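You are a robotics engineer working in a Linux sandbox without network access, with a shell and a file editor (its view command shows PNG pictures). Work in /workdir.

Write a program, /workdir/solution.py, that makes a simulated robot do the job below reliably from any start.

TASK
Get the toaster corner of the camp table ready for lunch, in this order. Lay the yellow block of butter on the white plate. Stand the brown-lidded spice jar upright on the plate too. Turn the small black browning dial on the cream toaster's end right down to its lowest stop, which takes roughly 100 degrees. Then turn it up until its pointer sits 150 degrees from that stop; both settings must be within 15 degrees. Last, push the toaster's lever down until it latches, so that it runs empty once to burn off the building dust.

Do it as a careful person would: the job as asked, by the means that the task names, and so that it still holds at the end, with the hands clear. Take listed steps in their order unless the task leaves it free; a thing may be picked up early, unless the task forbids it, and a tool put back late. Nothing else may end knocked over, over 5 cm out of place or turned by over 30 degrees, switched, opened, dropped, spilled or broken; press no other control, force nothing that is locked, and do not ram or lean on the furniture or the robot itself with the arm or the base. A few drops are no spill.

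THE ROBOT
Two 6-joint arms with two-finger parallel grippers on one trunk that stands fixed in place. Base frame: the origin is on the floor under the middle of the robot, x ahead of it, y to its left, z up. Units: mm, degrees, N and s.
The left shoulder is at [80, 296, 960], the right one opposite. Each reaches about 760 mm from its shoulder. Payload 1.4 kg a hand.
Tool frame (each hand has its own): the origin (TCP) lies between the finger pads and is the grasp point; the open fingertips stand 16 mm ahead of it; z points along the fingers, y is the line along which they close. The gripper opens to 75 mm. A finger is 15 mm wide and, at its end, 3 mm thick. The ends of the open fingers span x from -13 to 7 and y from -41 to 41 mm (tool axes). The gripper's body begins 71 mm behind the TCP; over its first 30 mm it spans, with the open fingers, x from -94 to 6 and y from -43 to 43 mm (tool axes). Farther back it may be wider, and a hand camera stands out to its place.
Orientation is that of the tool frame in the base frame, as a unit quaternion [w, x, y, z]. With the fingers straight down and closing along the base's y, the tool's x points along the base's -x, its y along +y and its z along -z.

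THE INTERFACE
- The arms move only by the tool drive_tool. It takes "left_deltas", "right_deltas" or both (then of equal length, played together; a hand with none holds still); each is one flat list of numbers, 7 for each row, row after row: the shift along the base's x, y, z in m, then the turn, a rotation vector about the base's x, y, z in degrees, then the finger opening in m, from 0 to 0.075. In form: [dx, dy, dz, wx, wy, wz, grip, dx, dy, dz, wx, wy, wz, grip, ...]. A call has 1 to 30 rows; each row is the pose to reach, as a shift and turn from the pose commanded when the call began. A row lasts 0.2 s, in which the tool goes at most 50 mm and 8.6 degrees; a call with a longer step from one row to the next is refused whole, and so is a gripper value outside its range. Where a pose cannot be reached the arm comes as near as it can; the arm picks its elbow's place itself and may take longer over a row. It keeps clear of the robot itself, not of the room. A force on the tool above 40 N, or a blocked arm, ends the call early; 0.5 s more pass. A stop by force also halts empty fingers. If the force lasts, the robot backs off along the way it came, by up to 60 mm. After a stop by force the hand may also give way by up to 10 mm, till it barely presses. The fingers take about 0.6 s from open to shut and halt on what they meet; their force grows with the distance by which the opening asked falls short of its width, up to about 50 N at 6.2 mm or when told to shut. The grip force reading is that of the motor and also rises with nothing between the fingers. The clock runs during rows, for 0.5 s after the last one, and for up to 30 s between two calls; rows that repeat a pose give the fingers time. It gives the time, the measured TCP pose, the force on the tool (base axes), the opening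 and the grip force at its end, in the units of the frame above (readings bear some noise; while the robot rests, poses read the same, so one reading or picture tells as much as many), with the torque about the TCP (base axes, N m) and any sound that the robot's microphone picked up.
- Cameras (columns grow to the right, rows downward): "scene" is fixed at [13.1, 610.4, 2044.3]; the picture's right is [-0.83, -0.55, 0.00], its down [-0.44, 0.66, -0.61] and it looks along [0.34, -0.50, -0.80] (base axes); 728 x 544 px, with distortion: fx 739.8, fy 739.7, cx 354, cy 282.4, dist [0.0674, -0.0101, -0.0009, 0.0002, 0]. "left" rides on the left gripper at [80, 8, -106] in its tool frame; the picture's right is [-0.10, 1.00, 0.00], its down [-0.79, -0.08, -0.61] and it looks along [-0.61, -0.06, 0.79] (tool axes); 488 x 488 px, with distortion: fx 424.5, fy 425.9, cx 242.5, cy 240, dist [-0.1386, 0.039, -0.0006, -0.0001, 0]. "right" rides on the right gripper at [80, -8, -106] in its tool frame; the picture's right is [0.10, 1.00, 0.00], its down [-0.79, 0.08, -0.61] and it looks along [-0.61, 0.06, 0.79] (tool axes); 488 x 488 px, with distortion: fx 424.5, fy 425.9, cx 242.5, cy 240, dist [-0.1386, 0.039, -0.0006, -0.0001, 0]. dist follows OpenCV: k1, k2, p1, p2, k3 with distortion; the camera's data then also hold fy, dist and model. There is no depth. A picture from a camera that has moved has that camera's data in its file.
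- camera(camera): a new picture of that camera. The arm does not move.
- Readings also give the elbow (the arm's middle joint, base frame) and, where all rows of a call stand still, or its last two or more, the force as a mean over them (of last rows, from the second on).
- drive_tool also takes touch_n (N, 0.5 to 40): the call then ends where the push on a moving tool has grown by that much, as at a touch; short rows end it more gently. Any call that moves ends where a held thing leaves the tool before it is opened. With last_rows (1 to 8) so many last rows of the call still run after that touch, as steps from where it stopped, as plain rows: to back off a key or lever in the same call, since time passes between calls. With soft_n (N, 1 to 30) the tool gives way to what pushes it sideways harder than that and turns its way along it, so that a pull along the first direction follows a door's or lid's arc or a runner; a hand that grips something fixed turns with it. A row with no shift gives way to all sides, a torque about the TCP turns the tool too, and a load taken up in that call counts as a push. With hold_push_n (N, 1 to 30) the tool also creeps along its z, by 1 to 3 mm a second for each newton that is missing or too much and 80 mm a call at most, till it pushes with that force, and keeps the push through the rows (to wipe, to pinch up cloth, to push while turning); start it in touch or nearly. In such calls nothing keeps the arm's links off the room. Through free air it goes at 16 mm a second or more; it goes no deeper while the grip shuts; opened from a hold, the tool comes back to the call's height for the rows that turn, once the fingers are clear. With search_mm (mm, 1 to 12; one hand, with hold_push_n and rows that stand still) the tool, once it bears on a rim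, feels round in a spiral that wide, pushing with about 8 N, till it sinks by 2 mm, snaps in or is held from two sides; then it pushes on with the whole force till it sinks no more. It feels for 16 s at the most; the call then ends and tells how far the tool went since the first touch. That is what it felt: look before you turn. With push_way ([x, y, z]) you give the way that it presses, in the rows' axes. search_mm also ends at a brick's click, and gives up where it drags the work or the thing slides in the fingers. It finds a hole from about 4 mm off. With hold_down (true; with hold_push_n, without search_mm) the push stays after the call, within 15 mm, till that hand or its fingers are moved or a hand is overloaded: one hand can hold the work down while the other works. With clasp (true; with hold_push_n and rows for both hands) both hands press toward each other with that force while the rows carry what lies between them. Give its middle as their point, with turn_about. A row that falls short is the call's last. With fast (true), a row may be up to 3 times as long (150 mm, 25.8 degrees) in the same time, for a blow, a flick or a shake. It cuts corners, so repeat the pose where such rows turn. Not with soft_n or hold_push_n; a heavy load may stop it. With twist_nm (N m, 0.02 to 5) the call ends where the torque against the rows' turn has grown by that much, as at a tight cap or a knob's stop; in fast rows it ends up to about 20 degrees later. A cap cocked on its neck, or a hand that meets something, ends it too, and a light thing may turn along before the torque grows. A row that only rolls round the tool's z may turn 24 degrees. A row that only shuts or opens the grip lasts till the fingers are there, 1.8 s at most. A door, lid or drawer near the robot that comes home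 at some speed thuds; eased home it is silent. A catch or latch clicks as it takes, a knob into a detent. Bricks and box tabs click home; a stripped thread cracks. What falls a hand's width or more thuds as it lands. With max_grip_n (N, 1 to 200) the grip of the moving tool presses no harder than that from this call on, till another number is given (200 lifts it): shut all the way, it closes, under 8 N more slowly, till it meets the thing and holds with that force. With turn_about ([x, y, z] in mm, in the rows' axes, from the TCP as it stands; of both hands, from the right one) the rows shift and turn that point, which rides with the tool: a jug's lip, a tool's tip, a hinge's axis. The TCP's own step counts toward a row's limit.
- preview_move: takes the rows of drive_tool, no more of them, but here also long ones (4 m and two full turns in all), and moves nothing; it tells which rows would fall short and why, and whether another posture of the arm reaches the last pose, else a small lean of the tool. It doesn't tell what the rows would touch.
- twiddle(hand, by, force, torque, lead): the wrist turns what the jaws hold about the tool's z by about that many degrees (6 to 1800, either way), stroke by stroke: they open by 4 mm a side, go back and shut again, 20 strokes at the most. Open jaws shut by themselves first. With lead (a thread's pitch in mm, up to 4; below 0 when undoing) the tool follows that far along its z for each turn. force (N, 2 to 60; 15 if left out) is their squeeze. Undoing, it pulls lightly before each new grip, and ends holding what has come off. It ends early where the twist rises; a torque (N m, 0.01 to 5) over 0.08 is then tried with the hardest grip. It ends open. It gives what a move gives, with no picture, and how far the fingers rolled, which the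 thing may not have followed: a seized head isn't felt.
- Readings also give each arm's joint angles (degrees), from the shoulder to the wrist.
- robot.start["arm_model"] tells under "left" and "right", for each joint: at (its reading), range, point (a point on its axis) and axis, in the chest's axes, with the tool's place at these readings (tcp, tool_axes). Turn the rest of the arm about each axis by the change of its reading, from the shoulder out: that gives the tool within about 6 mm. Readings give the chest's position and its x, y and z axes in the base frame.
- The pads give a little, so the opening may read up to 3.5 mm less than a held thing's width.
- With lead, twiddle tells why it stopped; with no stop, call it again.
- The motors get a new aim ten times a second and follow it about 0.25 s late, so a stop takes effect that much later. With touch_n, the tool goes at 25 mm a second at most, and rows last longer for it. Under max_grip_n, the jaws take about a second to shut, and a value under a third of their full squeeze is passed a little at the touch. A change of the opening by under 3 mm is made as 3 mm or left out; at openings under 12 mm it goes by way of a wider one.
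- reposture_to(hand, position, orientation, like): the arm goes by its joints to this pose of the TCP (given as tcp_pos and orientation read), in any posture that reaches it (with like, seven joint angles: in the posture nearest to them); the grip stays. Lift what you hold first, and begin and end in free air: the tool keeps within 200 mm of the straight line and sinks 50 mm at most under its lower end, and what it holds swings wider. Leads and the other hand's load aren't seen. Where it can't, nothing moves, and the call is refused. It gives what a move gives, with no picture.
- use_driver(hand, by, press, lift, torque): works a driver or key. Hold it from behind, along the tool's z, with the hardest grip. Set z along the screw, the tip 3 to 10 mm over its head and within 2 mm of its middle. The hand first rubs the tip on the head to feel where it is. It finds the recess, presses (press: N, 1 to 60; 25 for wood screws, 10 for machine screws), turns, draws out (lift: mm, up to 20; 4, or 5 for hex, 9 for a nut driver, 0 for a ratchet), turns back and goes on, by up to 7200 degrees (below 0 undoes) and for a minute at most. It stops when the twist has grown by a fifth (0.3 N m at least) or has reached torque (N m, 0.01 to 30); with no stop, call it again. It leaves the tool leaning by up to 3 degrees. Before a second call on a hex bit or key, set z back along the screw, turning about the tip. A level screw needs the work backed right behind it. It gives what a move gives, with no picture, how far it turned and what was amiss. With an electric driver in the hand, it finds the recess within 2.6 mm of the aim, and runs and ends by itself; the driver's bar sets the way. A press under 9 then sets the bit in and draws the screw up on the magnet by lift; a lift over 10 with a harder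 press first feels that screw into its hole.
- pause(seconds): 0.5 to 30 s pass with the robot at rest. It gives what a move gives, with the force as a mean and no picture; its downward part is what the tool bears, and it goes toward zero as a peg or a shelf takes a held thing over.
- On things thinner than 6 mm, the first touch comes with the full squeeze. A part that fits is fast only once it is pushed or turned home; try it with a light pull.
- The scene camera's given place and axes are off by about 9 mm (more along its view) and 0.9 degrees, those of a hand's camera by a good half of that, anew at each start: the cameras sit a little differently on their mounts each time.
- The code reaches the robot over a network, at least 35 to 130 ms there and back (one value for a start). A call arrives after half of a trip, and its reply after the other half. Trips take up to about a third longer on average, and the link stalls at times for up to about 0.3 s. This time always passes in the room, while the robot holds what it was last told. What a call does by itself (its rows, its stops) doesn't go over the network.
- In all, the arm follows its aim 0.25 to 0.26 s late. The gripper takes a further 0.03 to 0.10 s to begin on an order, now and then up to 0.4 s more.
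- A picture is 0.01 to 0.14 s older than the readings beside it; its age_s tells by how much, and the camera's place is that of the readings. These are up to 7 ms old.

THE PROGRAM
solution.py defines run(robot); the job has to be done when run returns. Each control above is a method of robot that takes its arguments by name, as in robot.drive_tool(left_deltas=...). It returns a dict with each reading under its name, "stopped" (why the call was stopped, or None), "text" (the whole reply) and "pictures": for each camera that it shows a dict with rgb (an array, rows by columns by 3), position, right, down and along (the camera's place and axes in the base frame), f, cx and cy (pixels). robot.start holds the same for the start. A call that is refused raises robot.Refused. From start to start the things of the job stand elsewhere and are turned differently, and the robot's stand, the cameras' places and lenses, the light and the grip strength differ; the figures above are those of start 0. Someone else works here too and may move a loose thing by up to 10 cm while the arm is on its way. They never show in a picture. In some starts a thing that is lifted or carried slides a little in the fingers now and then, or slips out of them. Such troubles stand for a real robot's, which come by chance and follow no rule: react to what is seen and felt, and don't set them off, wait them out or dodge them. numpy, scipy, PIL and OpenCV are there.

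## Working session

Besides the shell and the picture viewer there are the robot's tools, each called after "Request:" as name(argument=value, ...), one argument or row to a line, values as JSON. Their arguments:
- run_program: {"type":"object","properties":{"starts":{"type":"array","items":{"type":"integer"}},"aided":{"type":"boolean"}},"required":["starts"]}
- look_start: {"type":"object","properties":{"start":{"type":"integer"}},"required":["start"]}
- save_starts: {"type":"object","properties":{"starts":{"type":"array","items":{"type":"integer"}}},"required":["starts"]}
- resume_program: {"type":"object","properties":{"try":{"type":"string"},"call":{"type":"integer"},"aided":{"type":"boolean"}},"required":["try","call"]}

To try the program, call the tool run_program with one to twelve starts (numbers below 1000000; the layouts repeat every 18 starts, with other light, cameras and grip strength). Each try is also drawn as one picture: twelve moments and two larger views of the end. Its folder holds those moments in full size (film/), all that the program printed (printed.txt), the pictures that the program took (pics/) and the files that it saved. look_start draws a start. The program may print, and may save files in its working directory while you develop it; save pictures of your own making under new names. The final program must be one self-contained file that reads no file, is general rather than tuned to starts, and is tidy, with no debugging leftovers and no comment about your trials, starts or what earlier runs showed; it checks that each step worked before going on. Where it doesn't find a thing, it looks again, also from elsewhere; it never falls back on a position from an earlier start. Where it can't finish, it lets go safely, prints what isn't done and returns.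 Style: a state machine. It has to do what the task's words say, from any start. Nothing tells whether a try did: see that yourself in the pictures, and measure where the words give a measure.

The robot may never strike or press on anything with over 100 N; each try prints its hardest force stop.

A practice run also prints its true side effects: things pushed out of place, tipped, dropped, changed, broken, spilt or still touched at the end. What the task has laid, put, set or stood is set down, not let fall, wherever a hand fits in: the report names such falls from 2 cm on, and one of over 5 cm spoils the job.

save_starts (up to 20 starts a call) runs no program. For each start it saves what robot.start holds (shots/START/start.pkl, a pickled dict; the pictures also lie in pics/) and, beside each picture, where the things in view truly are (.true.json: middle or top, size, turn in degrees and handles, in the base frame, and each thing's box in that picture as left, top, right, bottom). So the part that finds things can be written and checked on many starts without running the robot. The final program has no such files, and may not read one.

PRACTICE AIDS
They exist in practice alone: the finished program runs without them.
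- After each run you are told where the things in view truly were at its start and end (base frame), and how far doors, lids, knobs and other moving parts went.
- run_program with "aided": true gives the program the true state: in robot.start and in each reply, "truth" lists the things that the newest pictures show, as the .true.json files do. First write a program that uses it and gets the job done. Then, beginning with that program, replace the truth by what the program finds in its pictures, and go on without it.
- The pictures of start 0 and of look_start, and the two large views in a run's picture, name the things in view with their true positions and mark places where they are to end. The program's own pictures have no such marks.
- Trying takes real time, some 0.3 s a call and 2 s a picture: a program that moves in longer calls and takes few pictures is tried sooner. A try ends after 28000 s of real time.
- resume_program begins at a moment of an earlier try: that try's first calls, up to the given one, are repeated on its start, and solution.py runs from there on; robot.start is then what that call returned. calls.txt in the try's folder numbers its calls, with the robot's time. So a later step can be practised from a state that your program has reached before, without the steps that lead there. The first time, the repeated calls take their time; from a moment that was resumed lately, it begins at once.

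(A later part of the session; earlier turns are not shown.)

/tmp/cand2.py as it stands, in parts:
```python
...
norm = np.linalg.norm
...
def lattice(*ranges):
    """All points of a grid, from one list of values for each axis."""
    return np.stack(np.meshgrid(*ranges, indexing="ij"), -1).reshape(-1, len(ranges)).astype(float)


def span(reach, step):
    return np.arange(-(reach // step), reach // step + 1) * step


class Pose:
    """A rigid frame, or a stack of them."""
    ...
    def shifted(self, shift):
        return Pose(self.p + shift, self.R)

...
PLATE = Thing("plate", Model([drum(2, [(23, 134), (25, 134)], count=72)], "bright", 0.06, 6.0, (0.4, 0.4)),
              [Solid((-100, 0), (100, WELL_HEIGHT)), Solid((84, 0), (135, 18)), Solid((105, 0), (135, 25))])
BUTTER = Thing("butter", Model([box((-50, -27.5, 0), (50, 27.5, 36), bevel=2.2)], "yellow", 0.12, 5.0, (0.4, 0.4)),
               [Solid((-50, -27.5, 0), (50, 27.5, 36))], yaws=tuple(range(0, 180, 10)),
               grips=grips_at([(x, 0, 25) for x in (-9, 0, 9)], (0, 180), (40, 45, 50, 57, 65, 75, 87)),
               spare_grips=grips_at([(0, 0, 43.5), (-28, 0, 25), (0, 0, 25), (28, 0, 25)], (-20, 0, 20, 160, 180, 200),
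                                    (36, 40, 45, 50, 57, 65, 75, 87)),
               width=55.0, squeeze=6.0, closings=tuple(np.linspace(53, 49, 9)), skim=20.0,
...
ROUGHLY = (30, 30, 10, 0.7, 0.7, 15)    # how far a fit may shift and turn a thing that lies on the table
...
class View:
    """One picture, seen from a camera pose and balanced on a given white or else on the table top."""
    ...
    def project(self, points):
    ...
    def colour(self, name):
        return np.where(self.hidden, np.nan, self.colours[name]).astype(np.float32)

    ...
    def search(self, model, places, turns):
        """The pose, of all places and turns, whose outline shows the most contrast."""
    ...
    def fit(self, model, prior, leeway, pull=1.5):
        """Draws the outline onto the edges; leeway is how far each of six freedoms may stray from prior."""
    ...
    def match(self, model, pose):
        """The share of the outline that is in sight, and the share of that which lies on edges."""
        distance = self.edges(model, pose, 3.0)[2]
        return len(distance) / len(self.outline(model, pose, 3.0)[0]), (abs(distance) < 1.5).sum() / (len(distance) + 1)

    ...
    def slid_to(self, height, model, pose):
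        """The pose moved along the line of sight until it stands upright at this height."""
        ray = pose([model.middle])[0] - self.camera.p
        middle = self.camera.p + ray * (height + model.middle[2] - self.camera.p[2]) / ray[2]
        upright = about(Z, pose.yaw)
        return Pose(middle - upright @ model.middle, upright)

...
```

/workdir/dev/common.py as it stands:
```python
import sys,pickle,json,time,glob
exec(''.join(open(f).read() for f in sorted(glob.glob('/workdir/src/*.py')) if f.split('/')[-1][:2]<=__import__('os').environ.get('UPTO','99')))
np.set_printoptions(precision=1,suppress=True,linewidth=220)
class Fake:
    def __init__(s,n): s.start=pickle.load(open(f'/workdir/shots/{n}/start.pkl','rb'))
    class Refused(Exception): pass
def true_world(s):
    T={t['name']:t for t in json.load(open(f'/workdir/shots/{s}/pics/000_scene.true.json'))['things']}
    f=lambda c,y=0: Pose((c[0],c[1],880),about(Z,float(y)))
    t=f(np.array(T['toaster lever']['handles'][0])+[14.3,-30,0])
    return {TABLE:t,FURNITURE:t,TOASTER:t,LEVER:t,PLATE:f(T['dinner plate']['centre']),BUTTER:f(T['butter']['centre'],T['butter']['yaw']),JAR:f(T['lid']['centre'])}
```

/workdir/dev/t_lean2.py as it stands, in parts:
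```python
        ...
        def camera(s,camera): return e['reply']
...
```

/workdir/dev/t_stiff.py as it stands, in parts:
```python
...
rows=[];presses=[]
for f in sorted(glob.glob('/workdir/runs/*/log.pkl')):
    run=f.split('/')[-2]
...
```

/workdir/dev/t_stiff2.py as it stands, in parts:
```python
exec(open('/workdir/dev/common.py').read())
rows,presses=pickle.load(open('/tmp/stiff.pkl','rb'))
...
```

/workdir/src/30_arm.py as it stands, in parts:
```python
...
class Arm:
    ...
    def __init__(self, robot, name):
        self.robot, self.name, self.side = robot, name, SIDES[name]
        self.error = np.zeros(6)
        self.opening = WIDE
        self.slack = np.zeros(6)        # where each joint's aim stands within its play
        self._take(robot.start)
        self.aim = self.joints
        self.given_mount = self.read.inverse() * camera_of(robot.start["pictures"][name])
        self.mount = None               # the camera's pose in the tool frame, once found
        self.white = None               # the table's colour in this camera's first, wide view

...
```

Request:
run_program(
  starts=[1080,1076,1072],
)

```text
start 1080: the program ran to its end; ended at 430 s after 214 calls; force stops 0; side effects: none; picture: runs/059_start1080/film.png
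truly, at the start (base frame, mm): butter middle [467.0, -68.0, 898.0], turned -169.0 degrees; dinner plate middle [460.0, 180.0, 892.0], turned 180.0 degrees; spice jar middle [463.0, -194.0, 930.0], turned -106.0 degrees; toaster browning dial middle [612.0, -30.0, 918.0], turned to 100.0 degrees (shut 0.0, open 250.0); toaster lever middle [721.0, 0.0, 1006.0], slid to -0.0 (shut 0.0, open 76.0); microwave power dial middle [330.0, 377.0, 1074.0], turned to 180.0 degrees (shut 0.0, open 180.0); microwave timer dial middle [330.0, 377.0, 977.0], turned to 0.0 degrees (shut 0.0, open 300.0); lid middle [463.0, -194.0, 974.0], turned -106.0 degrees; toaster cancel button middle [615.0, 30.0, 918.0], slid to -0.0 (shut 0.0, open 2.0); slice of bread middle [580.0, 481.0, 1157.0]; microwave door middle [358.0, 606.0, 1021.0], turned to 0.0 degrees (shut 0.0, open 100.0); toaster middle [752.0, 0.0, 975.0], turned -90.0 degrees; green hand towel middle [639.0, -522.0, 913.0], its own corners [[768.0, -349.0, 913.0], [526.0, -346.0, 913.0], [517.0, -687.0, 913.0], [760.0, -690.0, 913.0]], 100% lying open
truly, at the end (base frame, mm): butter middle [456.0, 207.0, 904.0], turned -160.0 degrees; dinner plate middle [460.0, 180.0, 892.0], turned 180.0 degrees; spice jar middle [481.0, 140.0, 936.0], turned -47.0 degrees; toaster browning dial middle [611.0, -30.0, 918.0], turned to 149.5 degrees (shut 0.0, open 250.0); toaster lever middle [721.0, 0.0, 931.0], slid to 75.4 (shut 0.0, open 76.0); microwave timer dial middle [330.0, 377.0, 977.0], turned to 0.0 degrees (shut 0.0, open 300.0); microwave power dial middle [330.0, 377.0, 1074.0], turned to 180.0 degrees (shut 0.0, open 180.0); lid middle [481.0, 140.0, 981.0], turned -47.0 degrees; microwave door middle [358.0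, 606.0, 1021.0], turned to 0.0 degrees (shut 0.0, open 100.0)
truly, parts that move: toaster browning dial turns from 0 (shut) to 250 (open) degrees: 100 at the start, 0 to 153.6 on the way, 149.5 at the end; toaster lever slides from 0 (shut) to 76 (open) mm: -0 at the start, -0 to 75.4 on the way, 75.4 at the end; microwave power dial turns from 0 (shut) to 180 (open) degrees: 180 at the start, 180 to 180 on the way, 180 at the end; microwave timer dial turns from 0 (shut) to 300 (open) degrees: 0 at the start, 0 to 0 on the way, 0 at the end; toaster cancel button slides from 0 (shut) to 2 (open) mm: -0 at the start, -0 to -0 on the way, -0 at the end; microwave door turns from 0 (shut) to 100 (open) degrees: 0 at the start, 0 to 0 on the way, 0 at the end
PICK: the butter is 70 mm from where it was
done: butter laid on the plate
done: spice jar stood on the plate
done: dial turned down to its stop
done: dial turned up by 150 degrees
done: lever latched

start 1076: the program ran to its end; ended at 562 s after 256 calls; force stops 0; side effects: none; picture: runs/059_start1076/film.png
truly, at the start (base frame, mm): butter middle [466.0, 12.0, 898.0], turned -13.0 degrees; dinner plate middle [426.0, 234.0, 892.0], turned -175.0 degrees; spice jar middle [478.0, -73.0, 930.0], turned 155.0 degrees; toaster browning dial middle [612.0, 20.0, 918.0], turned to 100.0 degrees (shut 0.0, open 250.0); toaster lever middle [721.0, 50.0, 1006.0], slid to -0.0 (shut 0.0, open 76.0); microwave timer dial middle [330.0, 426.0, 977.0], turned to 0.0 degrees (shut 0.0, open 300.0); microwave door middle [358.0, 656.0, 1021.0], turned to 0.0 degrees (shut 0.0, open 100.0); slice of bread middle [608.0, 531.0, 1157.0]; lid middle [478.0, -73.0, 974.0], turned 155.0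 degrees; green hand towel middle [639.0, -472.0, 913.0], its own corners [[768.0, -299.0, 913.0], [526.0, -296.0, 913.0], [517.0, -637.0, 913.0], [760.0, -640.0, 913.0]], 100% lying open
truly, at the end (base frame, mm): butter middle [432.0, 261.0, 904.0], turned -8.0 degrees; dinner plate middle [426.0, 234.0, 892.0], turned -175.0 degrees; spice jar middle [412.0, 194.0, 936.0], turned 153.0 degrees; toaster browning dial middle [611.0, 20.0, 918.0], turned to 150.5 degrees (shut 0.0, open 250.0); toaster lever middle [721.0, 50.0, 931.0], slid to 75.4 (shut 0.0, open 76.0); microwave timer dial middle [330.0, 426.0, 977.0], turned to 0.0 degrees (shut 0.0, open 300.0); microwave power dial middle [330.0, 426.0, 1074.0], turned to 180.0 degrees (shut 0.0, open 180.0); lid middle [412.0, 194.0, 981.0], turned 153.0 degrees; microwave door middle [358.0, 656.0, 1021.0], turned to 0.0 degrees (shut 0.0, open 100.0)
truly, parts that move: toaster browning dial turns from 0 (shut) to 250 (open) degrees: 100 at the start, -0 to 150.7 on the way, 150.5 at the end; toaster lever slides from 0 (shut) to 76 (open) mm: -0 at the start, -0 to 75.4 on the way, 75.4 at the end; microwave timer dial turns from 0 (shut) to 300 (open) degrees: 0 at the start, 0 to 0 on the way, 0 at the end; microwave door turns from 0 (shut) to 100 (open) degrees: 0 at the start, 0 to 0 on the way, 0 at the end; microwave power dial turns from 0 (shut) to 180 (open) degrees: 180 at the start, 180 to 180 on the way, 180 at the end; toaster cancel button slides from 0 (shut) to 2 (open) mm: -0 at the start, -0 to -0 on the way, -0 at the end
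PICK: the butter is 17 mm from where it was
PARK: the left arm finds no clear way
PARK: the left arm finds no clear way
PARK: the left arm finds no clear way
done: butter laid on the plate
PICK: the jar is 15 mm from where it was
done: spice jar stood on the plate
done: dial turned down to its stop
done: dial turned up by 150 degrees
done: lever latched

start 1072: the program ran to its end; ended at 458 s after 225 calls; force stops 0; side effects: none; picture: runs/059_start1072/film.png
truly, at the start (base frame, mm): butter middle [446.0, -58.0, 898.0], turned -14.0 degrees; dinner plate middle [472.0, 143.0, 892.0], turned 2.0 degrees; spice jar middle [547.0, -208.0, 930.0], turned -108.0 degrees; toaster browning dial middle [662.0, -30.0, 918.0], turned to 100.0 degrees (shut 0.0, open 250.0); toaster lever middle [771.0, 0.0, 1006.0], slid to -0.0 (shut 0.0, open 76.0); microwave timer dial middle [380.0, 377.0, 977.0], turned to 0.0 degrees (shut 0.0, open 300.0); microwave power dial middle [380.0, 377.0, 1074.0], turned to 180.0 degrees (shut 0.0, open 180.0); lid middle [547.0, -208.0, 974.0], turned -108.0 degrees; microwave door middle [408.0, 606.0, 1021.0], turned to 0.0 degrees (shut 0.0, open 100.0); green hand towel middle [689.0, -522.0, 913.0], its own corners [[818.0, -349.0, 913.0], [576.0, -346.0, 913.0], [567.0, -687.0, 913.0], [810.0, -690.0, 913.0]], 100% lying open
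truly, at the end (base frame, mm): butter middle [482.0, 175.0, 904.0], turned -9.0 degrees; dinner plate middle [472.0, 143.0, 892.0], turned 2.0 degrees; spice jar middle [497.0, 113.0, 936.0], turned -106.0 degrees; toaster browning dial middle [661.0, -29.0, 918.0], turned to 149.5 degrees (shut 0.0, open 250.0); toaster lever middle [771.0, 0.0, 931.0], slid to 75.4 (shut 0.0, open 76.0); microwave timer dial middle [380.0, 377.0, 977.0], turned to 0.0 degrees (shut 0.0, open 300.0); microwave power dial middle [380.0, 377.0, 1074.0], turned to 180.0 degrees (shut 0.0, open 180.0); lid middle [497.0, 113.0, 981.0], turned -106.0 degrees; microwave door middle [408.0, 606.0, 1021.0], turned to 0.0 degrees (shut 0.0, open 100.0)
truly, parts that move: toaster browning dial turns from 0 (shut) to 250 (open) degrees: 100 at the start, -0 to 154.6 on the way, 149.5 at the end; toaster lever slides from 0 (shut) to 76 (open) mm: -0 at the start, -0 to 75.4 on the way, 75.4 at the end; microwave timer dial turns from 0 (shut) to 300 (open) degrees: 0 at the start, 0 to 0 on the way, 0 at the end; microwave power dial turns from 0 (shut) to 180 (open) degrees: 180 at the start, 180 to 180 on the way, 180 at the end; microwave door turns from 0 (shut) to 100 (open) degrees: 0 at the start, 0 to 0 on the way, 0 at the end; toaster cancel button slides from 0 (shut) to 2 (open) mm: -0 at the start, -0 to -0 on the way, -0 at the end
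done: butter laid on the plate
done: spice jar stood on the plate
done: dial turned down to its stop
done: dial turned up by 150 degrees
done: lever latched
```

```bash
cd /workdir; grep -n "" runs/059_start1076/notes.txt | sed -n '/== SURVEY/,$p' | sed 's/dq \[[^]]*\]//; s/strain \[[^]]*\]//' | cut -c1-200 | head -120
```

```text
19:[16] == SURVEY
20:[17]   locate dark 3 (array([620.9,  31.3, 878.6]), -0.8, [1.0, 0.95])
21:[17]   locate bright 1 (array([424.7, 234.3, 884.4]), -6.0, [1.0, 0.98])
22:[17]   locate yellow 1 (array([447.4,  49.5, 878. ]), 78.9, [0.61, 0.72])
23:[18]   locate brown 1 (array([477.1, -62.9, 880.2]), -0.4, [1.0, 0.96])
24:[18] == CHOOSE
25:[18] == PICK butter left 12 goal [434.4 268.3 886. ]
26:[21]  l t66 n65 at [460. 100. 956.] off [ 3.7  6.1 -6.7  0.7  0.6  0.7]   F [-4.  2. -2.] gap 74.9 0.1
27:[22]   locate yellow 1 (array([457.5,  57. , 885.6]), 72.6, [1.0, 0.47])
28:[22]   correct left by [-12.1  -1.  -12.1  -7.8   2.8   6.5] error [-11.7   8.9 -16.1  -8.3   1.4   6.8]
29:[23]  l t68 n4 at [456.  89. 951.] off [ 0.8  1.7 -3.7 -1.2  0.1  0.9]   F [ 5. -0.  4.] gap 74.9 0.1
30:[24]  l t69 n4 at [452.  65. 925.] off [ 1.2 -1.  -2.5 -0.3  0.1  0.2]   F [-1.  1. -0.] gap 74.9 0.1
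31:[25]   locate yellow 1 (array([456.3,  63. , 884.4]), 71.9, [0.91, 0.72])
32:[25] TROUBLE in pick the butter is 17 mm from where it was
33:[25] == RECOVER
34:[26]  l t70 n2 at [452.  64. 925.] off [ 1.2  1.  -0.8  0.1  0.  -0.1]   F [-0.  1. -0.] gap 74.9 0.2
35:[27]  l t72 n3 at [451.  66. 912.] off [ -1.1   1.9 -13.1   0.2   0.7   0.9]   F [ 9. -3.  2.] gap 74.9 0.0
36:[27] == PARK
37:[27] TROUBLE in park the left arm finds no clear way
38:[27] == RECOVER
39:[28]  l t73 n2 at [450.  66. 912.] off [-0.2 -0.2 -0.1  0.   0.  -0. ]   F [ 6. -2.  1.] gap 74.9 0.0
40:[29]  l t74 n3 at [451.  66. 909.] off [ 0.5 -0.2 -2.2 -0.9 -0.5  0.7]   F [ 5. -2.  3.] gap 74.9 0.1
41:[29] == PARK
42:[29] TROUBLE in park the left arm finds no clear way
43:[29] == RECOVER
44:[30]  l t75 n2 at [451.  66. 909.] off [-0.   0.1 -0.1  0.   0.  -0. ]   F [ 5. -2.  4.] gap 74.9 0.0
45:[31]  l t77 n3 at [451.  66. 908.] off [ 0.3  0.  -1.3 -1.  -0.5  0.9]   F [-0. -0.  2.] gap 74.9 0.1
46:[31] == PARK
47:[31] TROUBLE in park the left arm finds no clear way
48:[31] == RECOVER
49:[32]  l t78 n2 at [450.  66. 907.] off [-1.2  0.2 -1.   0.1  0.2  0. ]   F [ 2. -1.  2.] gap 74.9 0.0
50:[33]  l t79 n3 at [447.  67. 892.] off [ -2.8   1.4 -14.8   0.1   0.9   0.8]   F [ 6. -2.  0.] gap 74.9 0.0
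51:[33] == PARK
52:[36]  l t96 n75 at [166. 311. 986.] off [ 0.5  1.9 14.7  1.3 -1.7 -0.1]   F [ 1. -3.  1.] gap 74.9 0.0
53:[36] == SURVEY
54:[37]   locate dark 3 (array([620.8,  31.2, 878.7]), -0.8, [1.0, 0.95])
55:[37]   locate bright 1 (array([424.7, 234.6, 884.3]), -5.9, [1.0, 0.98])
56:[37]   locate yellow 1 (array([446.9,  49.2, 877.6]), 79.5, [0.61, 0.76])
57:[37] == INSPECT
58:[38]   locate brown 1 (array([477. , -65.5, 882. ]), -0.1, [1.0, 0.96])
59:[38]   locate brown 1 (array([480.8,  38.9, 882.2]), 105.9, [1.0, 0.68])
60:[40]  r t106 n40 at [ 397.  -58. 1059.] off [ 0.3  1.9 -3.4 -0.2  0.6  0.2]   F [ 3. -0.  3.] gap 74.9 0.2
61:[41] == PARK
62:[43]  r t116 n41 at [ 171. -292.  980.] off [-0.9  0.4 -1.7  0.1 -1.4  0.4]   F [1. 2. 1.] gap 74.9 0.1
63:[43]   locate brown 1 (array([471.2, -65. , 881.1]), -7.3, [1.0, 0.96])
64:[43]   locate brown 1 (array([476.9, -65.4, 882. ]), -5.7, [1.0, 0.96])
65:[43] == CHOOSE
66:[43] == PICK jar right 25 goal [529.1 -59.5 880. ]
67:[45]  r t136 n54 at [417. -57. 974.] off [ 0.8  0.  -7.2 -0.7  0.9 -0.2]   F [-3. -3. -2.] gap 74.9 0.0
68:[46]   locate brown 1 (array([468.6, -63.3, 876.5]), -5.7, [1.0, 0.99])
69:[46]   correct right by [ 8.4  0.5  3.5  0.1 -0.  -0. ] error [ 3.5  8.1 -2.9  1.5 -0.3 -2.6]
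70:[47]  r t138 n4 at [451. -61. 955.] off [-1.9 -1.  -0.1  0.  -0.1  0. ]   F [-1.  0.  2.] gap 74.9 0.0
71:[48]   locate brown 1 (array([481.3, -64.2, 879.4]), -5.7, [1.0, 0.86])
72:[48]   correct right by [-3.7  1.4  0.8  0.1  0.4 -0. ] error [-0.3  9.5 -2.1  1.6  0.1 -2.6]
73:[49]  r t140 n4 at [477. -62. 938.] off [-0.1  0.3  0.3  0.2  0.3 -0.2]   F [-3. -2. -0.] gap 74.9 0.0
74:[50]  r t144 n8 at [479. -61. 939.] off [ 1.9  1.   0.8  0.1 -0.5 -0. ]   F [-2. -1. -1.] gap 41.9 20.3
75:[52]  r t145 n3 at [476. -63. 940.] off [-3.8 -2.4 -3.5 -0.8  1.  -0.1]   F [ 4.  3. -3.] gap 41.9 21.2
76:[53]   locate bright 1 None
77:[53]   locate yellow 1 None
78:[53] == CARRY
79:[54]  r t146 n4 at [528. -60. 943.] off [-1.5 -0.2 -1.5  0.   0.3  0.3]   F [-6. -3. -2.] gap 41.9 21.3
80:[55]   locate bright 1 None
81:[55]   locate yellow 1 None
82:[57]  r t148 n1 at [527. -58. 952.] off [-1.7  1.6 -2.1 -0.2  0.7  0.2]   F [ 5.  3. -1.] gap 41.9 20.7
83:[58]   locate bright 1 None
84:[58]   locate yellow 1 None
85:[58] == SET_DOWN
86:[59]  r t149 n2 at [528. -62. 944.] off [-0.9 -2.5 -0.5 -0.2 -0.3 -0.2]   F [2. 2. 2.] gap 41.9 20.6
87:[60]  r t150 n2 at [529. -58. 939.] off [ 0.4  1.   2.4  0.4 -0.4  0. ]   F [-4. -3.  0.] gap 41.9 21.1
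88:[61]  r t151 n2 at [532. -59. 939.] off [ 2.5  0.2  7.6  0.4 -0.9 -0.1]   F [-2. -1.  4.] gap 41.6 20.9
89:[62]  r t152 n2 at [531. -57. 938.] off [ 1.7  2.7  6.9  0.5 -1.   0.2]   F [-4. -3.  4.] gap 41.6 20.7
90:[63]  r t153 n2 at [531. -57. 934.] off [-0.1 -0.4 -4.7 -0.2  0.4 -0.1]   F [-1.  0.  3.] gap 74.6 0.1
91:[64]  r t156 n9 at [467. -60. 978.] off [-1.1 -1.9 -4.1 -0.3  0.7  0.1]   F [ 2.  2. -1.] gap 74.6 0.1
92:[64] == PARK
93:[66]  r t167 n52 at [ 178. -292.  988.] off [ 0.9 -1.3  2.  -0.3 -0.8 -0. ]   F [1. 2. 2.] gap 74.6 0.0
94:[66] == SURVEY
95:[67]   locate dark 3 (array([620.8,  31.1, 878.7]), -0.8, [1.0, 0.95])
96:[67]   locate bright 1 (array([424.7, 234.5, 884.3]), -6.0, [1.0, 0.98])
97:[67]   locate yellow 1 (array([465.3,  16.2, 882.2]), 165.7, [0.74, 0.98])
98:[67] == INSPECT
99:[68]   locate brown 1 (array([530.1, -63.4, 882.8]), -2.3, [1.0, 0.96])
100:[68]   locate brown 1 (array([539.4,  40.9, 882.9]), 80.1, [1.0, 0.82])
101:[70]  r t179 n46 at [ 425.  -35. 1040.] off [ 1.2  4.7 -4.1 -0.1  0.1 -0.4]   F [-6. -5. -5.] gap 74.6 0.1
102:[71] == PARK
103:[73]  r t189 n47 at [ 174. -291.  983.] off [-2.5 -0.3 -2.2  0.2 -0.4  0.4]   F [-0.  2.  2.] gap 74.6 0.1
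104:[73]   locate brown 1 (array([527.8, -58.3, 883.8]), 6.4, [0.9, 0.98])
105:[73]   locate brown 1 (array([530.3, -61.8, 881.6]), 6.3, [1.0, 0.96])
106:[73] == CHOOSE
107:[73] == PICK butter left 21 goal [429.7 269.6 886. ]
108:[75]  l t200 n48 at [419.  34. 955.] off [ 0.6  2.8 -7.2  1.   1.3  0.2]   F [-3.  5. -1.] gap 74.9 0.1
109:[76]   locate yellow 1 (array([457.1,  10.1, 863.8]), 173.5, [0.84, 0.99])
110:[76]   correct left by [ 9.2  2.4 18.1  7.4 -1.  -7.8] error [-2.5 11.3  1.9 -1.   0.4 -1. ]
111:[77]  l t202 n4 at [424.  31. 955.] off [-0.6  1.3  0.4  0.2 -0.2 -0.3]   F [ 4. -5.  2.] gap 74.9 0.2
112:[78]  l t204 n4 at [447.  26. 928.] off [ 0.4  2.  -0.2  0.1 -0.   0. ]   F [-4.  3. -0.] gap 74.9 0.0
113:[79]   locate yellow 1 (array([467.2,  21.7, 880.7]), 166.1, [1.0, 0.87])
114:[79]   correct left by [-1.9 -2.7 -0.8  0.5 -0.1 -0.4] error [-4.4  8.6  1.2 -0.5  0.3 -1.5]
115:[80]  l t205 n4 at [467.  17. 905.] off [ 1.7 -2.3  0.4 -0.4 -0.6 -0. ]   F [ 0. -2.  1.] gap 74.9 0.0
116:[81]  l t209 n8 at [468.  18. 905.] off [ 1.1  0.6 -0.2 -0.2  0.1 -0.1]   F [-3.  1.  0.] gap 52.8 5.1
117:[83]  l t212 n11 at [460.  24. 913.] off [ -6.6   6.7 -13.1   1.8   2.4  -0.1]   F [-0.  1. -4.] gap 52.5 5.3
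118:[84]   locate bright 1 None
119:[84]   locate brown 1 (array([530.8, -60.1, 880.4]), 6.2, [0.59, 0.93])
120:[84] == CARRY
121:[85]  l t213 n2 at [456.  47. 928.] off [-1.2 -1.1  1.  -0.1 -0.  -0.4]   F [ 3. -3. -2.] gap 52.5 4.9
122:[86]   locate bright 1 None
123:[86]   locate brown 1 (array([530.5, -61.5, 881.2]), 5.9, [0.73, 0.88])
124:[87]  l t214 n3 at [459.  49. 947.] off [ 1.3  0.7 -2.1 -0.1  0.3  0.6]   F [-1.  0. -4.] gap 52.5 4.8
125:[89]  l t219 n20 at [429. 270. 932.] off [-0.9  0.7  0.8  0.4 -0.4 -0.1]   F [-1. -1.  1.] gap 52.5 5.0
126:[90]   locate bright 1 (array([424.7, 234.8, 884.2]), -13.1, [0.77, 0.99])
127:[90]   locate brown 1 (array([530.2, -62. , 881.8]), 6.6, [1.0, 0.96])
128:[90] == SET_DOWN
129:[91]  l t220 n2 at [430. 270. 925.] off [-0.1  0.6  0.2 -0.   0.  -0.2]   F [ 0. -0. -0.] gap 52.5 5.2
130:[92]  l t221 n2 at [429. 270. 918.] off [-0.2 -0.   1.1 -0.1  0.   0. ]   F [ 0. -0.  0.] gap 52.5 5.2
131:[93]  l t222 n2 at [429. 269. 912.] off [-0.3 -0.3  0.8 -0.1 -0.2  0. ]   F [ 3. -0.  1.] gap 52.5 4.5
132:[94]  l t223 n2 at [434. 269. 909.] off [ 4.5 -0.5  5.2  0.1 -1.4 -0. ]   F [-1.  1.  3.] gap 52.5 5.2
133:[95]  l t224 n3 at [434. 270. 909.] off [ 4.3  0.1  7.   0.  -1.4  0.1]   F [-2. -0.  4.] gap 52.5 4.6
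134:[96]  l t226 n2 at [434. 269. 909.] off [ 0.2 -0.2  0.5  0.  -0.1 -0.1]   F [0. 0. 1.] gap 74.6 0.0
135:[97]  l t228 n9 at [383. 278. 968.] off [ 1.   0.3 -0.4 -0.1 -0.1  0. ]   F [-4. -2. -4.] gap 74.6 0.0
136:[97] == PARK
137:[98]  l t233 n21 at [174. 307. 989.] off [ 1.2 -1.9  0.7 -0.4  0.1  0.3]   F [ 1. -1.  1.] gap 74.6 0.1
138:[98] == SURVEY
```

View /workdir/runs/059_start1076/film.png

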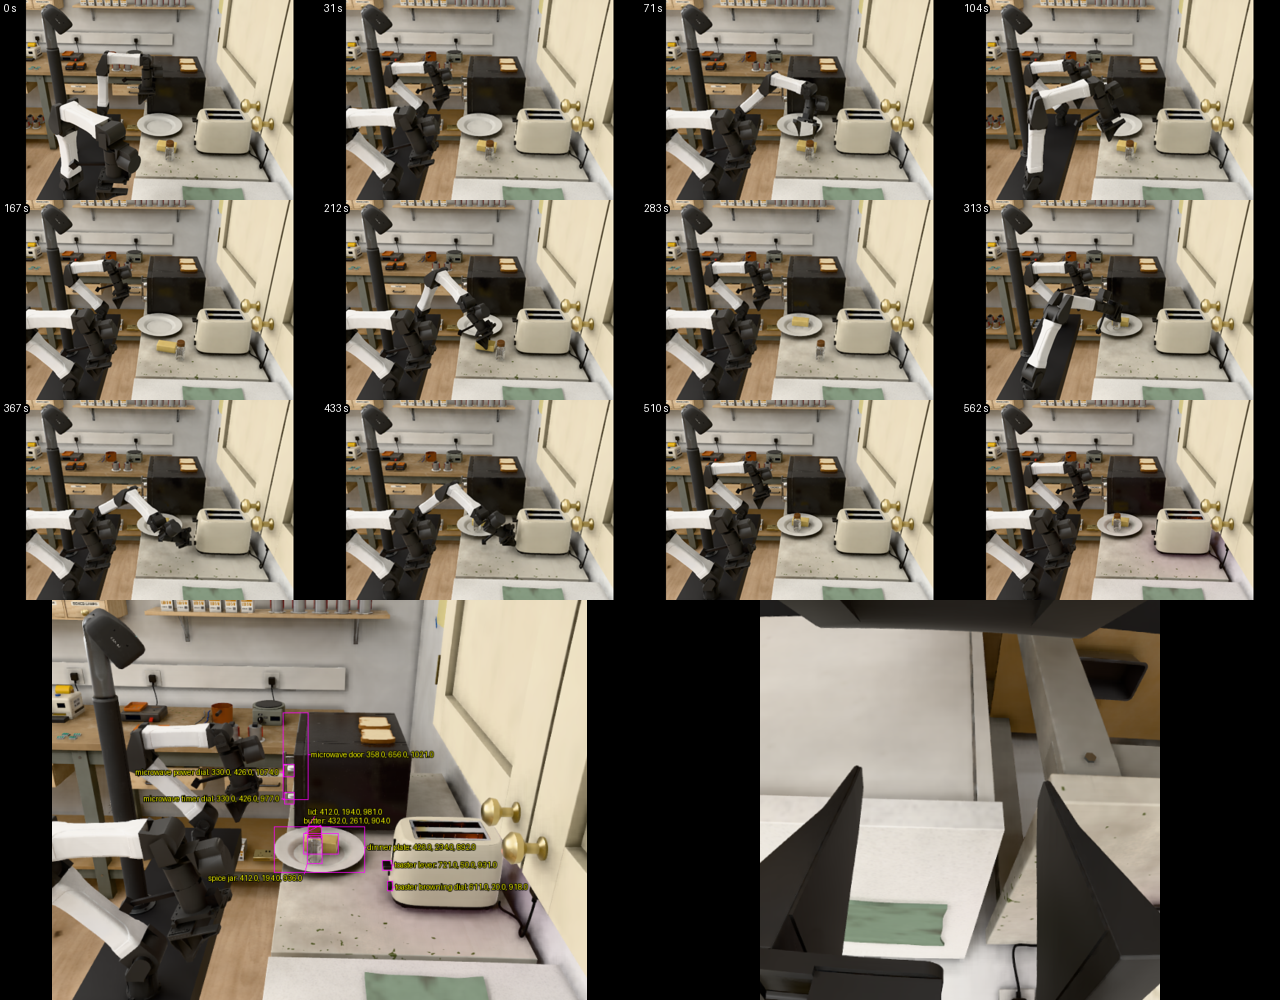

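```bash
cd /workdir; python3 - <<'E'
import glob,re,collections
# last plate look before SET_DOWN of a thing going to the plate
res=[]
for f in sorted(glob.glob('runs/*/notes.txt')):
    run=f.split('/')[1]
    if int(run[:3])<40: continue
    N=open(f).read().split('\n')
    goal=None
    for i,l in enumerate(N):
        m=re.search(r'== PICK (\w+).*goal \[(.*)\]',l)
        if m: goal=(m.group(1),float(m.group(2).split()[2]))
        if '== SET_DOWN' in l and goal and goal[1]>884:
            for k in N[i-3:i]:
                if 'locate bright' in k:
                    m=re.search(r'\[([\d.]+), ([\d.]+)\]\)$',k)
                    res.append((run,goal[0],k.split(']')[0][1:],(float(m.group(1)),float(m.group(2))) if m else None))
print(len(res),'None:',sum(r[3] is None for r in res))
print([r[:3] for r in res if r[3] is None])
import numpy as np
a=np.array([r[3] for r in res if r[3]]); print(np.percentile(a,[0,5,25,50,75],axis=0))
E
```

```text
116 None: 18
[('043_start1002', 'butter', '41'), ('043_start1010', 'butter', '66'), ('043_start1011', 'butter', '68'), ('044_start1019', 'butter', '75'), ('044_start1021', 'butter', '36'), ('048_start1025', 'jar', '125'), ('048_start1027', 'jar', '102'), ('048_start1034', 'jar', '90'), ('053_start1055', 'jar', '97'), ('053_start1057', 'butter', '34'), ('054_start1062', 'butter', '57'), ('054_start1063', 'jar', '131'), ('054_start1065', 'butter', '114'), ('054_start1067', 'butter', '36'), ('054_start1069', 'butter', '36'), ('054_start1071', 'jar', '64'), ('059_start1072', 'butter', '59'), ('059_start1072', 'jar', '95')]
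[[0.35   0.54  ]
 [0.3885 0.59  ]
 [0.505  0.9325]
 [0.6    0.99  ]
 [0.6775 0.99  ]]
```

```bash
cd /workdir; COLS=3 python3 dev/overlay.py runs/059_start1076 /tmp/o.png 17 22 25; python3 - <<'E'
from PIL import Image
im=Image.open('/workdir/runs/059_start1076/pics/'+sorted(__import__('os').listdir('/workdir/runs/059_start1076/pics'))[5]); print(im.size)
E
```

```text
(728, 544)
```

View /tmp/o.png

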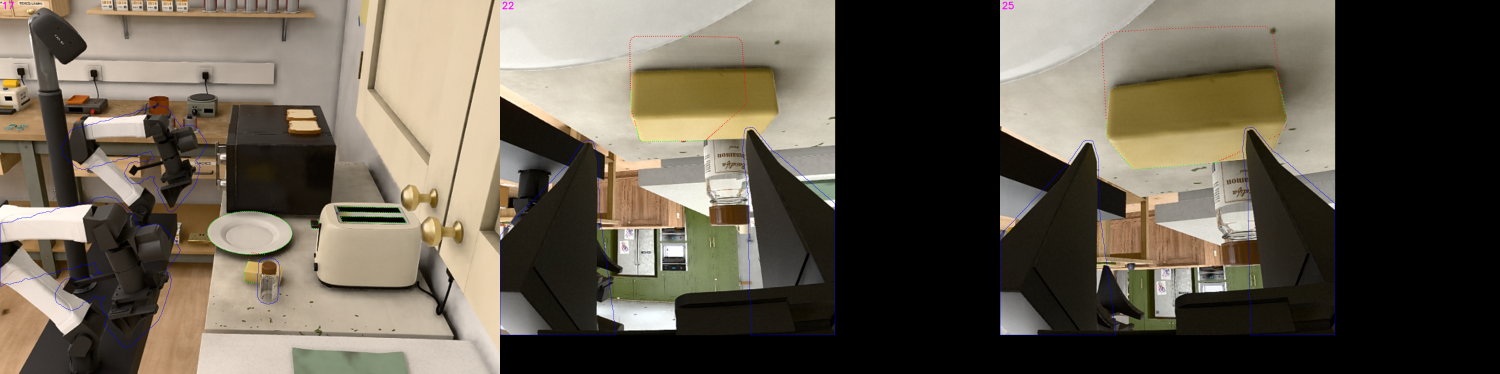

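```bash
cd /workdir; cat > dev/t_bfits.py <<'E'
exec(open('/workdir/dev/common.py').read())
out=[]
for f in sorted(glob.glob('/workdir/runs/*/log.pkl')):
    run=f.split('/')[-2]
    if int(run[:3])<43: continue
    L=pickle.load(open(f,'rb')); N=open(f.replace('log.pkl','notes.txt')).read().split('\n')
    states=[(int(l[1:l.index(']')]),l.split('== ')[1].split()[0]) for l in N if '== ' in l]
    for i,e in enumerate(L):
        plate=None
        for parts,col,con,pose,cam,hid in e.get('fits',[]):
            if col!='yellow': continue
            pic=list(e['reply']['pictures'].values())[0]
            st=[s for k,s in states if k<=i][-1]
            note=[l for l in N if l.startswith(f'[{i+1}] ') and 'locate yellow' in l]
            out.append(dict(run=run,call=i+1,cam=e['kw']['camera'],state=st,pic=pic,white=e.get('white'),pose=pose,campose=cam,hid=hid,note=note[0] if note else ''))
pickle.dump(out,open('/tmp/bfits.pkl','wb')); print(len(out))
E
python3 dev/t_bfits.py; python3 - <<'E'
import pickle,re,numpy as np,collections
F=pickle.load(open('/tmp/bfits.pkl','rb'))
G=collections.defaultdict(list)
for f in F:
    m=re.search(r'\[([\d.]+), ([\d.]+)\]\)$',f['note'])
    k=('scene' if f['cam']=='scene' else 'hand',f['state'])
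    G[k].append((float(m.group(2)),float(m.group(1)),f['run'],f['call']) if m and f['pose'] else None)
for k,v in G.items():
    g=sorted(x for x in v if x); print(k,len(v),'None',len(v)-len(g),np.percentile([x[0] for x in g],[0,2,5,25,50]).round(2) if g else ''); print('   ',g[:14])
E
```

```text
Traceback (most recent call last):
  File "/workdir/dev/t_bfits.py", line 12, in <module>
    pic=list(e['reply']['pictures'].values())[0]
        ~~~~~~~~~~~~~~~~~~~~~~~~~~~~~~~~~~~~~^^^
IndexError: list index out of range
Traceback (most recent call last):
  File "<stdin>", line 2, in <module>
FileNotFoundError: [Errno 2] No such file or directory: '/tmp/bfits.pkl'
```

```bash
cd /workdir; python3 - <<'E'
s=open('dev/t_bfits.py').read()
s=s.replace("        plate=None\n","        if e['call']=='camera': last=e\n").replace("pic=list(e['reply']['pictures'].values())[0]","pic=list(last['reply']['pictures'].values())[0]").replace("cam=e['kw']['camera']","cam=last['kw']['camera']")
open('dev/t_bfits.py','w').write(s)
E
python3 dev/t_bfits.py; python3 - <<'E'
import pickle,re,numpy as np,collections
F=pickle.load(open('/tmp/bfits.pkl','rb'))
G=collections.defaultdict(list)
for f in F:
    m=re.search(r'\[([\d.]+), ([\d.]+)\]\)$',f['note'])
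    k=('scene' if f['cam']=='scene' else 'hand',f['state'])
    G[k].append((float(m.group(2)),float(m.group(1)),f['run'].replace('_start','/'),f['call']) if m and f['pose'] else None)
for k,v in G.items():
    g=sorted(x for x in v if x); print(k,len(v),'None',len(v)-len(g),np.percentile([x[0] for x in g],[0,2,5,25,50]).round(2) if g else ''); print('   ',g[:14])
E
```

```text
761
('scene', 'SURVEY') 325 None 10 [0.55 0.72 0.77 0.94 0.97]
    [(0.55, 1.0, '047/1013', 50), (0.64, 1.0, '047/1013', 67), (0.66, 1.0, '044/1019', 86), (0.69, 1.0, '054/1068', 43), (0.7, 0.85, '054/1069', 73), (0.72, 0.61, '059/1076', 17), (0.72, 0.71, '059/1080', 112), (0.73, 0.88, '043/1010', 110), (0.73, 1.0, '054/1067', 17), (0.74, 1.0, '043/1010', 78), (0.75, 0.82, '054/1069', 138), (0.75, 0.89, '043/1010', 184), (0.75, 0.91, '044/1013', 148), (0.76, 0.61, '059/1076', 37)]
('hand', 'PICK') 217 None 5 [0.43 0.54 0.63 0.81 0.89]
    [(0.43, 0.92, '047/1013', 58), (0.47, 1.0, '059/1076', 22), (0.49, 0.94, '043/1011', 25), (0.49, 1.0, '051/1047', 56), (0.53, 1.0, '044/1017', 20), (0.57, 1.0, '051/1047', 35), (0.6, 1.0, '051/1047', 97), (0.62, 1.0, '043/1011', 53), (0.63, 0.46, '047/1013', 22), (0.63, 0.74, '047/1013', 75), (0.63, 0.92, '051/1047', 81), (0.63, 1.0, '044/1014', 134), (0.63, 1.0, '051/1047', 21), (0.64, 1.0, '044/1014', 109)]
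('scene', 'PICK') 66 None 5 [0.6  0.74 0.76 0.93 0.97]
    [(0.6, 1.0, '044/1019', 99), (0.74, 1.0, '044/1013', 70), (0.75, 1.0, '054/1069', 58), (0.76, 1.0, '043/1010', 91), (0.77, 0.86, '059/1080', 97), (0.82, 1.0, '043/1011', 94), (0.82, 1.0, '052/1011', 61), (0.82, 1.0, '054/1065', 142), (0.86, 0.97, '048/1034', 83), (0.86, 1.0, '047/1014', 105), (0.86, 1.0, '047/1014', 137), (0.91, 1.0, '054/1062', 79), (0.92, 0.99, '054/1067', 58), (0.92, 1.0, '048/1031', 64)]
('scene', 'CARRY') 127 None 51 [0.59 0.64 0.7  0.88 0.95]
    [(0.59, 0.53, '043/1010', 98), (0.62, 0.85, '044/1019', 106), (0.66, 0.51, '052/1011', 67), (0.66, 1.0, '044/1019', 102), (0.72, 0.76, '048/1034', 90), (0.72, 0.84, '054/1069', 65), (0.73, 0.93, '044/1013', 77), (0.73, 1.0, '043/1010', 94), (0.75, 1.0, '054/1069', 60), (0.77, 0.87, '054/1065', 148), (0.79, 0.72, '059/1080', 103), (0.79, 0.86, '059/1080', 99), (0.8, 1.0, '054/1065', 144), (0.82, 1.0, '044/1013', 73)]
('hand', 'SURVEY') 26 None 9 [0.91 0.92 0.94 0.97 0.98]
    [(0.91, 1.0, '059/1072', 34), (0.95, 1.0, '059/1072', 75), (0.97, 0.45, '044/1019', 22), (0.97, 0.46, '044/1019', 236), (0.97, 0.5, '053/1049', 142), (0.97, 0.51, '048/1030', 93), (0.97, 0.53, '044/1020', 152), (0.98, 0.64, '044/1019', 123), (0.98, 0.7, '059/1072', 197), (0.98, 0.77, '059/1080', 192), (0.98, 0.79, '059/1072', 109), (0.99, 0.94, '044/1020', 89), (0.99, 1.0, '053/1049', 77), (0.99, 1.0, '053/1058', 78)]
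```

```bash
cd /workdir; cat > dev/t_iou.py <<'E'
exec(open('/workdir/dev/common.py').read())
import re
F=pickle.load(open('/tmp/bfits.pkl','rb'))
def overlap(v,model,pose):
    image=v.colour(model.colour)
    pixels=v.project(pose(model.parts[0]))
    inner=cv2.fillConvexPoly(np.zeros(image.shape,np.uint8),cv2.convexHull(pixels.round().astype(np.int32)),1)>0
    mid=pixels.mean(0)
    outer=cv2.fillConvexPoly(np.zeros(image.shape,np.uint8),cv2.convexHull((mid+1.6*(pixels-mid)).round().astype(np.int32)),1)>0
    ok=np.isfinite(image)
    level=(np.nanpercentile(image[inner],70)+np.nanpercentile(image[outer&~inner],30))/2
    tint=image>level
    return (tint&inner).sum()/((tint&outer)|(inner&ok)).sum(), (tint&inner).sum()/(inner&ok).sum()
R=[]
for f in F:
    if not f['pose']: continue
    v=View(f['pic'],Pose(*f['campose']),f['white']); v.hidden=f['hid']
    m=re.search(r'\[([\d.]+), ([\d.]+)\]\)$',f['note'])
    R.append((round(overlap(v,BUTTER.model,Pose(*f['pose']))[0],2).item(),round(overlap(v,BUTTER.model,Pose(*f['pose']))[1],2).item(),f['cam'][0],f['state'],f['run'].replace('_start','/'),f['call'],m and (m.group(1),m.group(2))))
for cam in ('s','lr'):
    g=sorted(r for r in R if r[2] in cam); print(cam,len(g),np.percentile([r[0] for r in g],[0,1,2,5,25,50]).round(2).tolist())
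    for r in g[:22]: print('  ',r)
E
python3 dev/t_iou.py
```

```text
s 452 [0.56, 0.76, 0.79, 0.87, 0.94, 0.95]
   (0.56, 0.56, 's', 'PICK', '044/1019', 99, ('1.0', '0.6'))
   (0.57, 0.57, 's', 'CARRY', '044/1019', 106, ('0.85', '0.62'))
   (0.57, 0.57, 's', 'SURVEY', '044/1019', 86, ('1.0', '0.66'))
   (0.58, 0.58, 's', 'CARRY', '044/1019', 102, ('1.0', '0.66'))
   (0.75, 0.84, 's', 'SURVEY', '059/1076', 17, ('0.61', '0.72'))
   (0.76, 0.85, 's', 'SURVEY', '059/1076', 37, ('0.61', '0.76'))
   (0.78, 0.78, 's', 'SURVEY', '054/1069', 138, ('0.82', '0.75'))
   (0.79, 0.79, 's', 'CARRY', '054/1069', 60, ('1.0', '0.75'))
   (0.79, 0.79, 's', 'CARRY', '054/1069', 65, ('0.84', '0.72'))
   (0.79, 0.79, 's', 'PICK', '054/1069', 58, ('1.0', '0.75'))
   (0.79, 0.79, 's', 'SURVEY', '054/1069', 46, ('1.0', '0.8'))
   (0.79, 0.79, 's', 'SURVEY', '054/1069', 73, ('0.85', '0.7'))
   (0.83, 0.84, 's', 'SURVEY', '047/1013', 50, ('1.0', '0.55'))
   (0.84, 0.84, 's', 'CARRY', '059/1080', 99, ('0.86', '0.79'))
   (0.84, 0.84, 's', 'PICK', '059/1080', 97, ('0.86', '0.77'))
   (0.85, 0.85, 's', 'CARRY', '059/1080', 103, ('0.72', '0.79'))
   (0.85, 0.85, 's', 'SURVEY', '059/1080', 85, ('0.86', '0.76'))
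   (0.85, 0.86, 's', 'SURVEY', '047/1013', 67, ('1.0', '0.64'))
   (0.85, 0.86, 's', 'SURVEY', '059/1080', 112, ('0.71', '0.72'))
   (0.85, 0.95, 's', 'SURVEY', '044/1023', 16, ('1.0', '0.98'))
   (0.86, 0.86, 's', 'CARRY', '043/1010', 94, ('1.0', '0.73'))
   (0.86, 0.87, 's', 'PICK', '043/1010', 91, ('1.0', '0.76'))
lr 229 [0.48, 0.54, 0.62, 0.77, 0.92, 0.94]
   (0.48, 0.5, 'l', 'PICK', '052/1011', 26, ('0.96', '0.97'))
   (0.51, 0.53, 'l', 'PICK', '052/1047', 24, ('0.94', '0.93'))
   (0.53, 0.66, 'l', 'PICK', '059/1076', 22, ('1.0', '0.47'))
   (0.58, 0.58, 'l', 'PICK', '059/1076', 25, ('0.91', '0.72'))
   (0.61, 0.63, 'l', 'PICK', '054/1065', 26, ('0.92', '0.89'))
   (0.62, 0.63, 'l', 'PICK', '054/1065', 47, ('0.96', '0.91'))
   (0.64, 0.66, 'l', 'PICK', '054/1065', 69, ('0.96', '0.9'))
   (0.64, 0.66, 'r', 'PICK', '044/1017', 20, ('1.0', '0.53'))
   (0.7, 0.71, 'l', 'PICK', '052/1047', 21, ('1.0', '0.97'))
   (0.74, 0.74, 'l', 'PICK', '052/1011', 21, ('1.0', '0.97'))
   (0.74, 0.99, 'l', 'PICK', '047/1013', 22, ('0.46', '0.63'))
   (0.77, 0.8, 'l', 'PICK', '054/1065', 66, ('1.0', '0.96'))
   (0.78, 0.78, 'l', 'PICK', '043/1011', 53, ('1.0', '0.62'))
   (0.78, 0.79, 'l', 'PICK', '054/1065', 40, ('1.0', '0.95'))
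   (0.78, 0.81, 'l', 'PICK', '053/1055', 53, ('0.97', '0.66'))
   (0.8, 0.83, 'l', 'PICK', '054/1065', 21, ('1.0', '0.95'))
   (0.8, 0.87, 'l', 'PICK', '044/1023', 23, ('1.0', '0.95'))
   (0.82, 0.83, 'l', 'PICK', '044/1022', 24, ('0.96', '0.68'))
   (0.83, 0.84, 'l', 'PICK', '044/1018', 23, ('1.0', '0.78'))
   (0.84, 0.85, 'l', 'PICK', '059/1072', 44, ('1.0', '0.89'))
   (0.85, 0.86, 'l', 'PICK', '044/1022', 38, ('1.0', '0.86'))
   (0.86, 0.97, 'r', 'SURVEY', '059/1080', 192, ('0.77', '0.98'))
```

```bash
cd /workdir; cat > dev/t_touch.py <<'E'
import glob,re,numpy as np
res=[]
for f in sorted(glob.glob('/workdir/runs/*/notes.txt')):
    run=f.split('/')[-2]
    if int(run[:3])<43: continue
    N=open(f).read().split('\n'); P=open(f.replace('notes','printed')).read()
    goal=None
    for i,l in enumerate(N):
        m=re.search(r'== PICK (\w+).*goal \[(.*)\]',l)
        if m: goal=(m.group(1),np.array(m.group(2).split(),float)); zg=None; start=None
        if goal and 'locate' in l and zg is None and ('yellow' in l or 'brown' in l): pass
        m=re.search(r' n8 at \[(.*?)\]',l)
        if goal and m and re.search(r'gap (4|5)\d',l): zg=float(m.group(1).split()[2])
        if '== SET_DOWN' in l and goal and zg:
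            zs=[]
            for k in N[i+1:]:
                m=re.search(r' at \[(.*?)\].*gap ([\d.]+)',k)
                if not m or float(m.group(2))>65: break
                zs.append(np.array(m.group(1).split(),float))
            if zs and np.linalg.norm((zs[-1]-goal[1])[:2])<25: res.append((round(zs[-1][2]-zg-(goal[1][2]-880)),goal[0],goal[1][2]>884,run,l.split(']')[0][1:]))
for th in ('butter','jar'):
  for pl in (True,False):
    g=sorted(r for r in res if r[1]==th and r[2]==pl)
    print(th,'plate' if pl else 'table',len(g),np.percentile([r[0] for r in g],[0,5,50,95,100]),[(r[0],r[3],r[4]) for r in g[-6:]])
E
python3 dev/t_touch.py
cat > dev/t_p1080.py <<'E'
exec(open('/workdir/dev/common.py').read())
L=pickle.load(open('/workdir/runs/059_start1080/log.pkl','rb')); N=open('/workdir/runs/059_start1080/notes.txt').read().split('\n')
k=[int(l[1:l.index(']')]) for l in N if '== SET_DOWN' in l]; print(k)
for l in N:
    if l and any(l.startswith(f'[{c}] ') for c in (k[0]-1,k[0],k[0]-2)): print(l[:150])
e=L[k[0]-1]; parts,col,con,pose,cam,hid=e['fits'][0]
pic=dict(e['reply']['pictures']['scene']); pic['rgb']=cv2.imread('/workdir/runs/058_start1080/pics/046_scene.png')[...,::-1]
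v=View(pic,Pose(*cam),e['white']); v.hidden=hid
old=Pose(*pose) if pose else Pose((460,180,880)); print(old.p)
across=span(110,4.4); places=old.p+lattice(across,across,[0])@v.camera.R.T
r=v.search(PLATE.model,places,[old.R]); print(r.p,v.slid_to(880,PLATE.model,r).p)
for pull in (1.5,0.4):
    f=v.fit(PLATE.model,r,ROUGHLY,pull); print(v.slid_to(880,PLATE.model,f).p,v.match(PLATE.model,f))
print('old',v.match(PLATE.model,old))
f=v.fit(PLATE.model,old.shifted(np.array([18,-88,0])),ROUGHLY); print('true',f.p,v.match(PLATE.model,f))
im=np.ascontiguousarray(pic['rgb']).copy(); im[hid>0]//=2
for q in v.project(f(PLATE.model.parts[0])): cv2.circle(im,tuple(q.astype(int)),1,(0,255,0),-1)
for q in v.project(r(PLATE.model.parts[0])): cv2.circle(im,tuple(q.astype(int)),1,(255,0,0),-1)
cv2.imwrite('/tmp/o.png',cv2.resize(im[180:480,120:480],None,fx=2.5,fy=2.5)[...,::-1])
E
python3 dev/t_p1080.py
```

```text
butter plate 57 [-16.  -10.2  -2.    4.4  22. ] [(3, '054_start1063', '98'), (4, '043_start1009', '70'), (4, '048_start1027', '71'), (6, '044_start1017', '45'), (7, '053_start1053', '43'), (22, '043_start1011', '69')]
butter table 16 [-24.   -21.75  -3.     1.     1.  ] [(-1, '054_start1068', '33'), (0, '043_start1010', '36'), (0, '048_start1025', '64'), (0, '054_start1064', '34'), (1, '044_start1019', '45'), (1, '048_start1028', '37')]
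jar plate 56 [-9. -5.  2.  7. 10.] [(6, '048_start1025', '126'), (6, '053_start1053', '70'), (7, '043_start1009', '102'), (7, '048_start1035', '66'), (7, '054_start1063', '131'), (10, '048_start1026', '71')]
jar table 7 [-2. -2. -1.  0.  0.] [(-2, '054_start1063', '34'), (-1, '047_start1014', '113'), (-1, '054_start1060', '34'), (-1, '059_start1076', '58'), (0, '048_start1024', '38'), (0, '053_start1055', '36')]
[45, 75, 103]
[44]  r t110 n1 at [499. -20. 926.] off [-1.  -0.1 -1.5 -0.2  0.2 -0.4] dq [ 0.2 -0.3  0.5 -0.   0.6  0.6] strain [-0.  -1.1  0.3 -1.2  0.  -0.2] F [ 
[45]   locate bright 1 (array([468.7, 178.9, 883.4]), 3.8, [0.81, 0.69])
[45]   locate brown 1 None
[45] == SET_DOWN
[468.7 178.9 883.4]
[463.  118.  923.7] [483.8  95.9 880. ]
[480.9  92.9 880. ] (0.6038961038961039, np.float64(0.44680851063829785))
[485.5  97.7 880. ] (0.6052631578947368, np.float64(0.4838709677419355))
old (0.8076923076923077, np.float64(0.09448818897637795))
true [488.   88.5 880.7] (0.5958904109589042, np.float64(0.6590909090909091))
```

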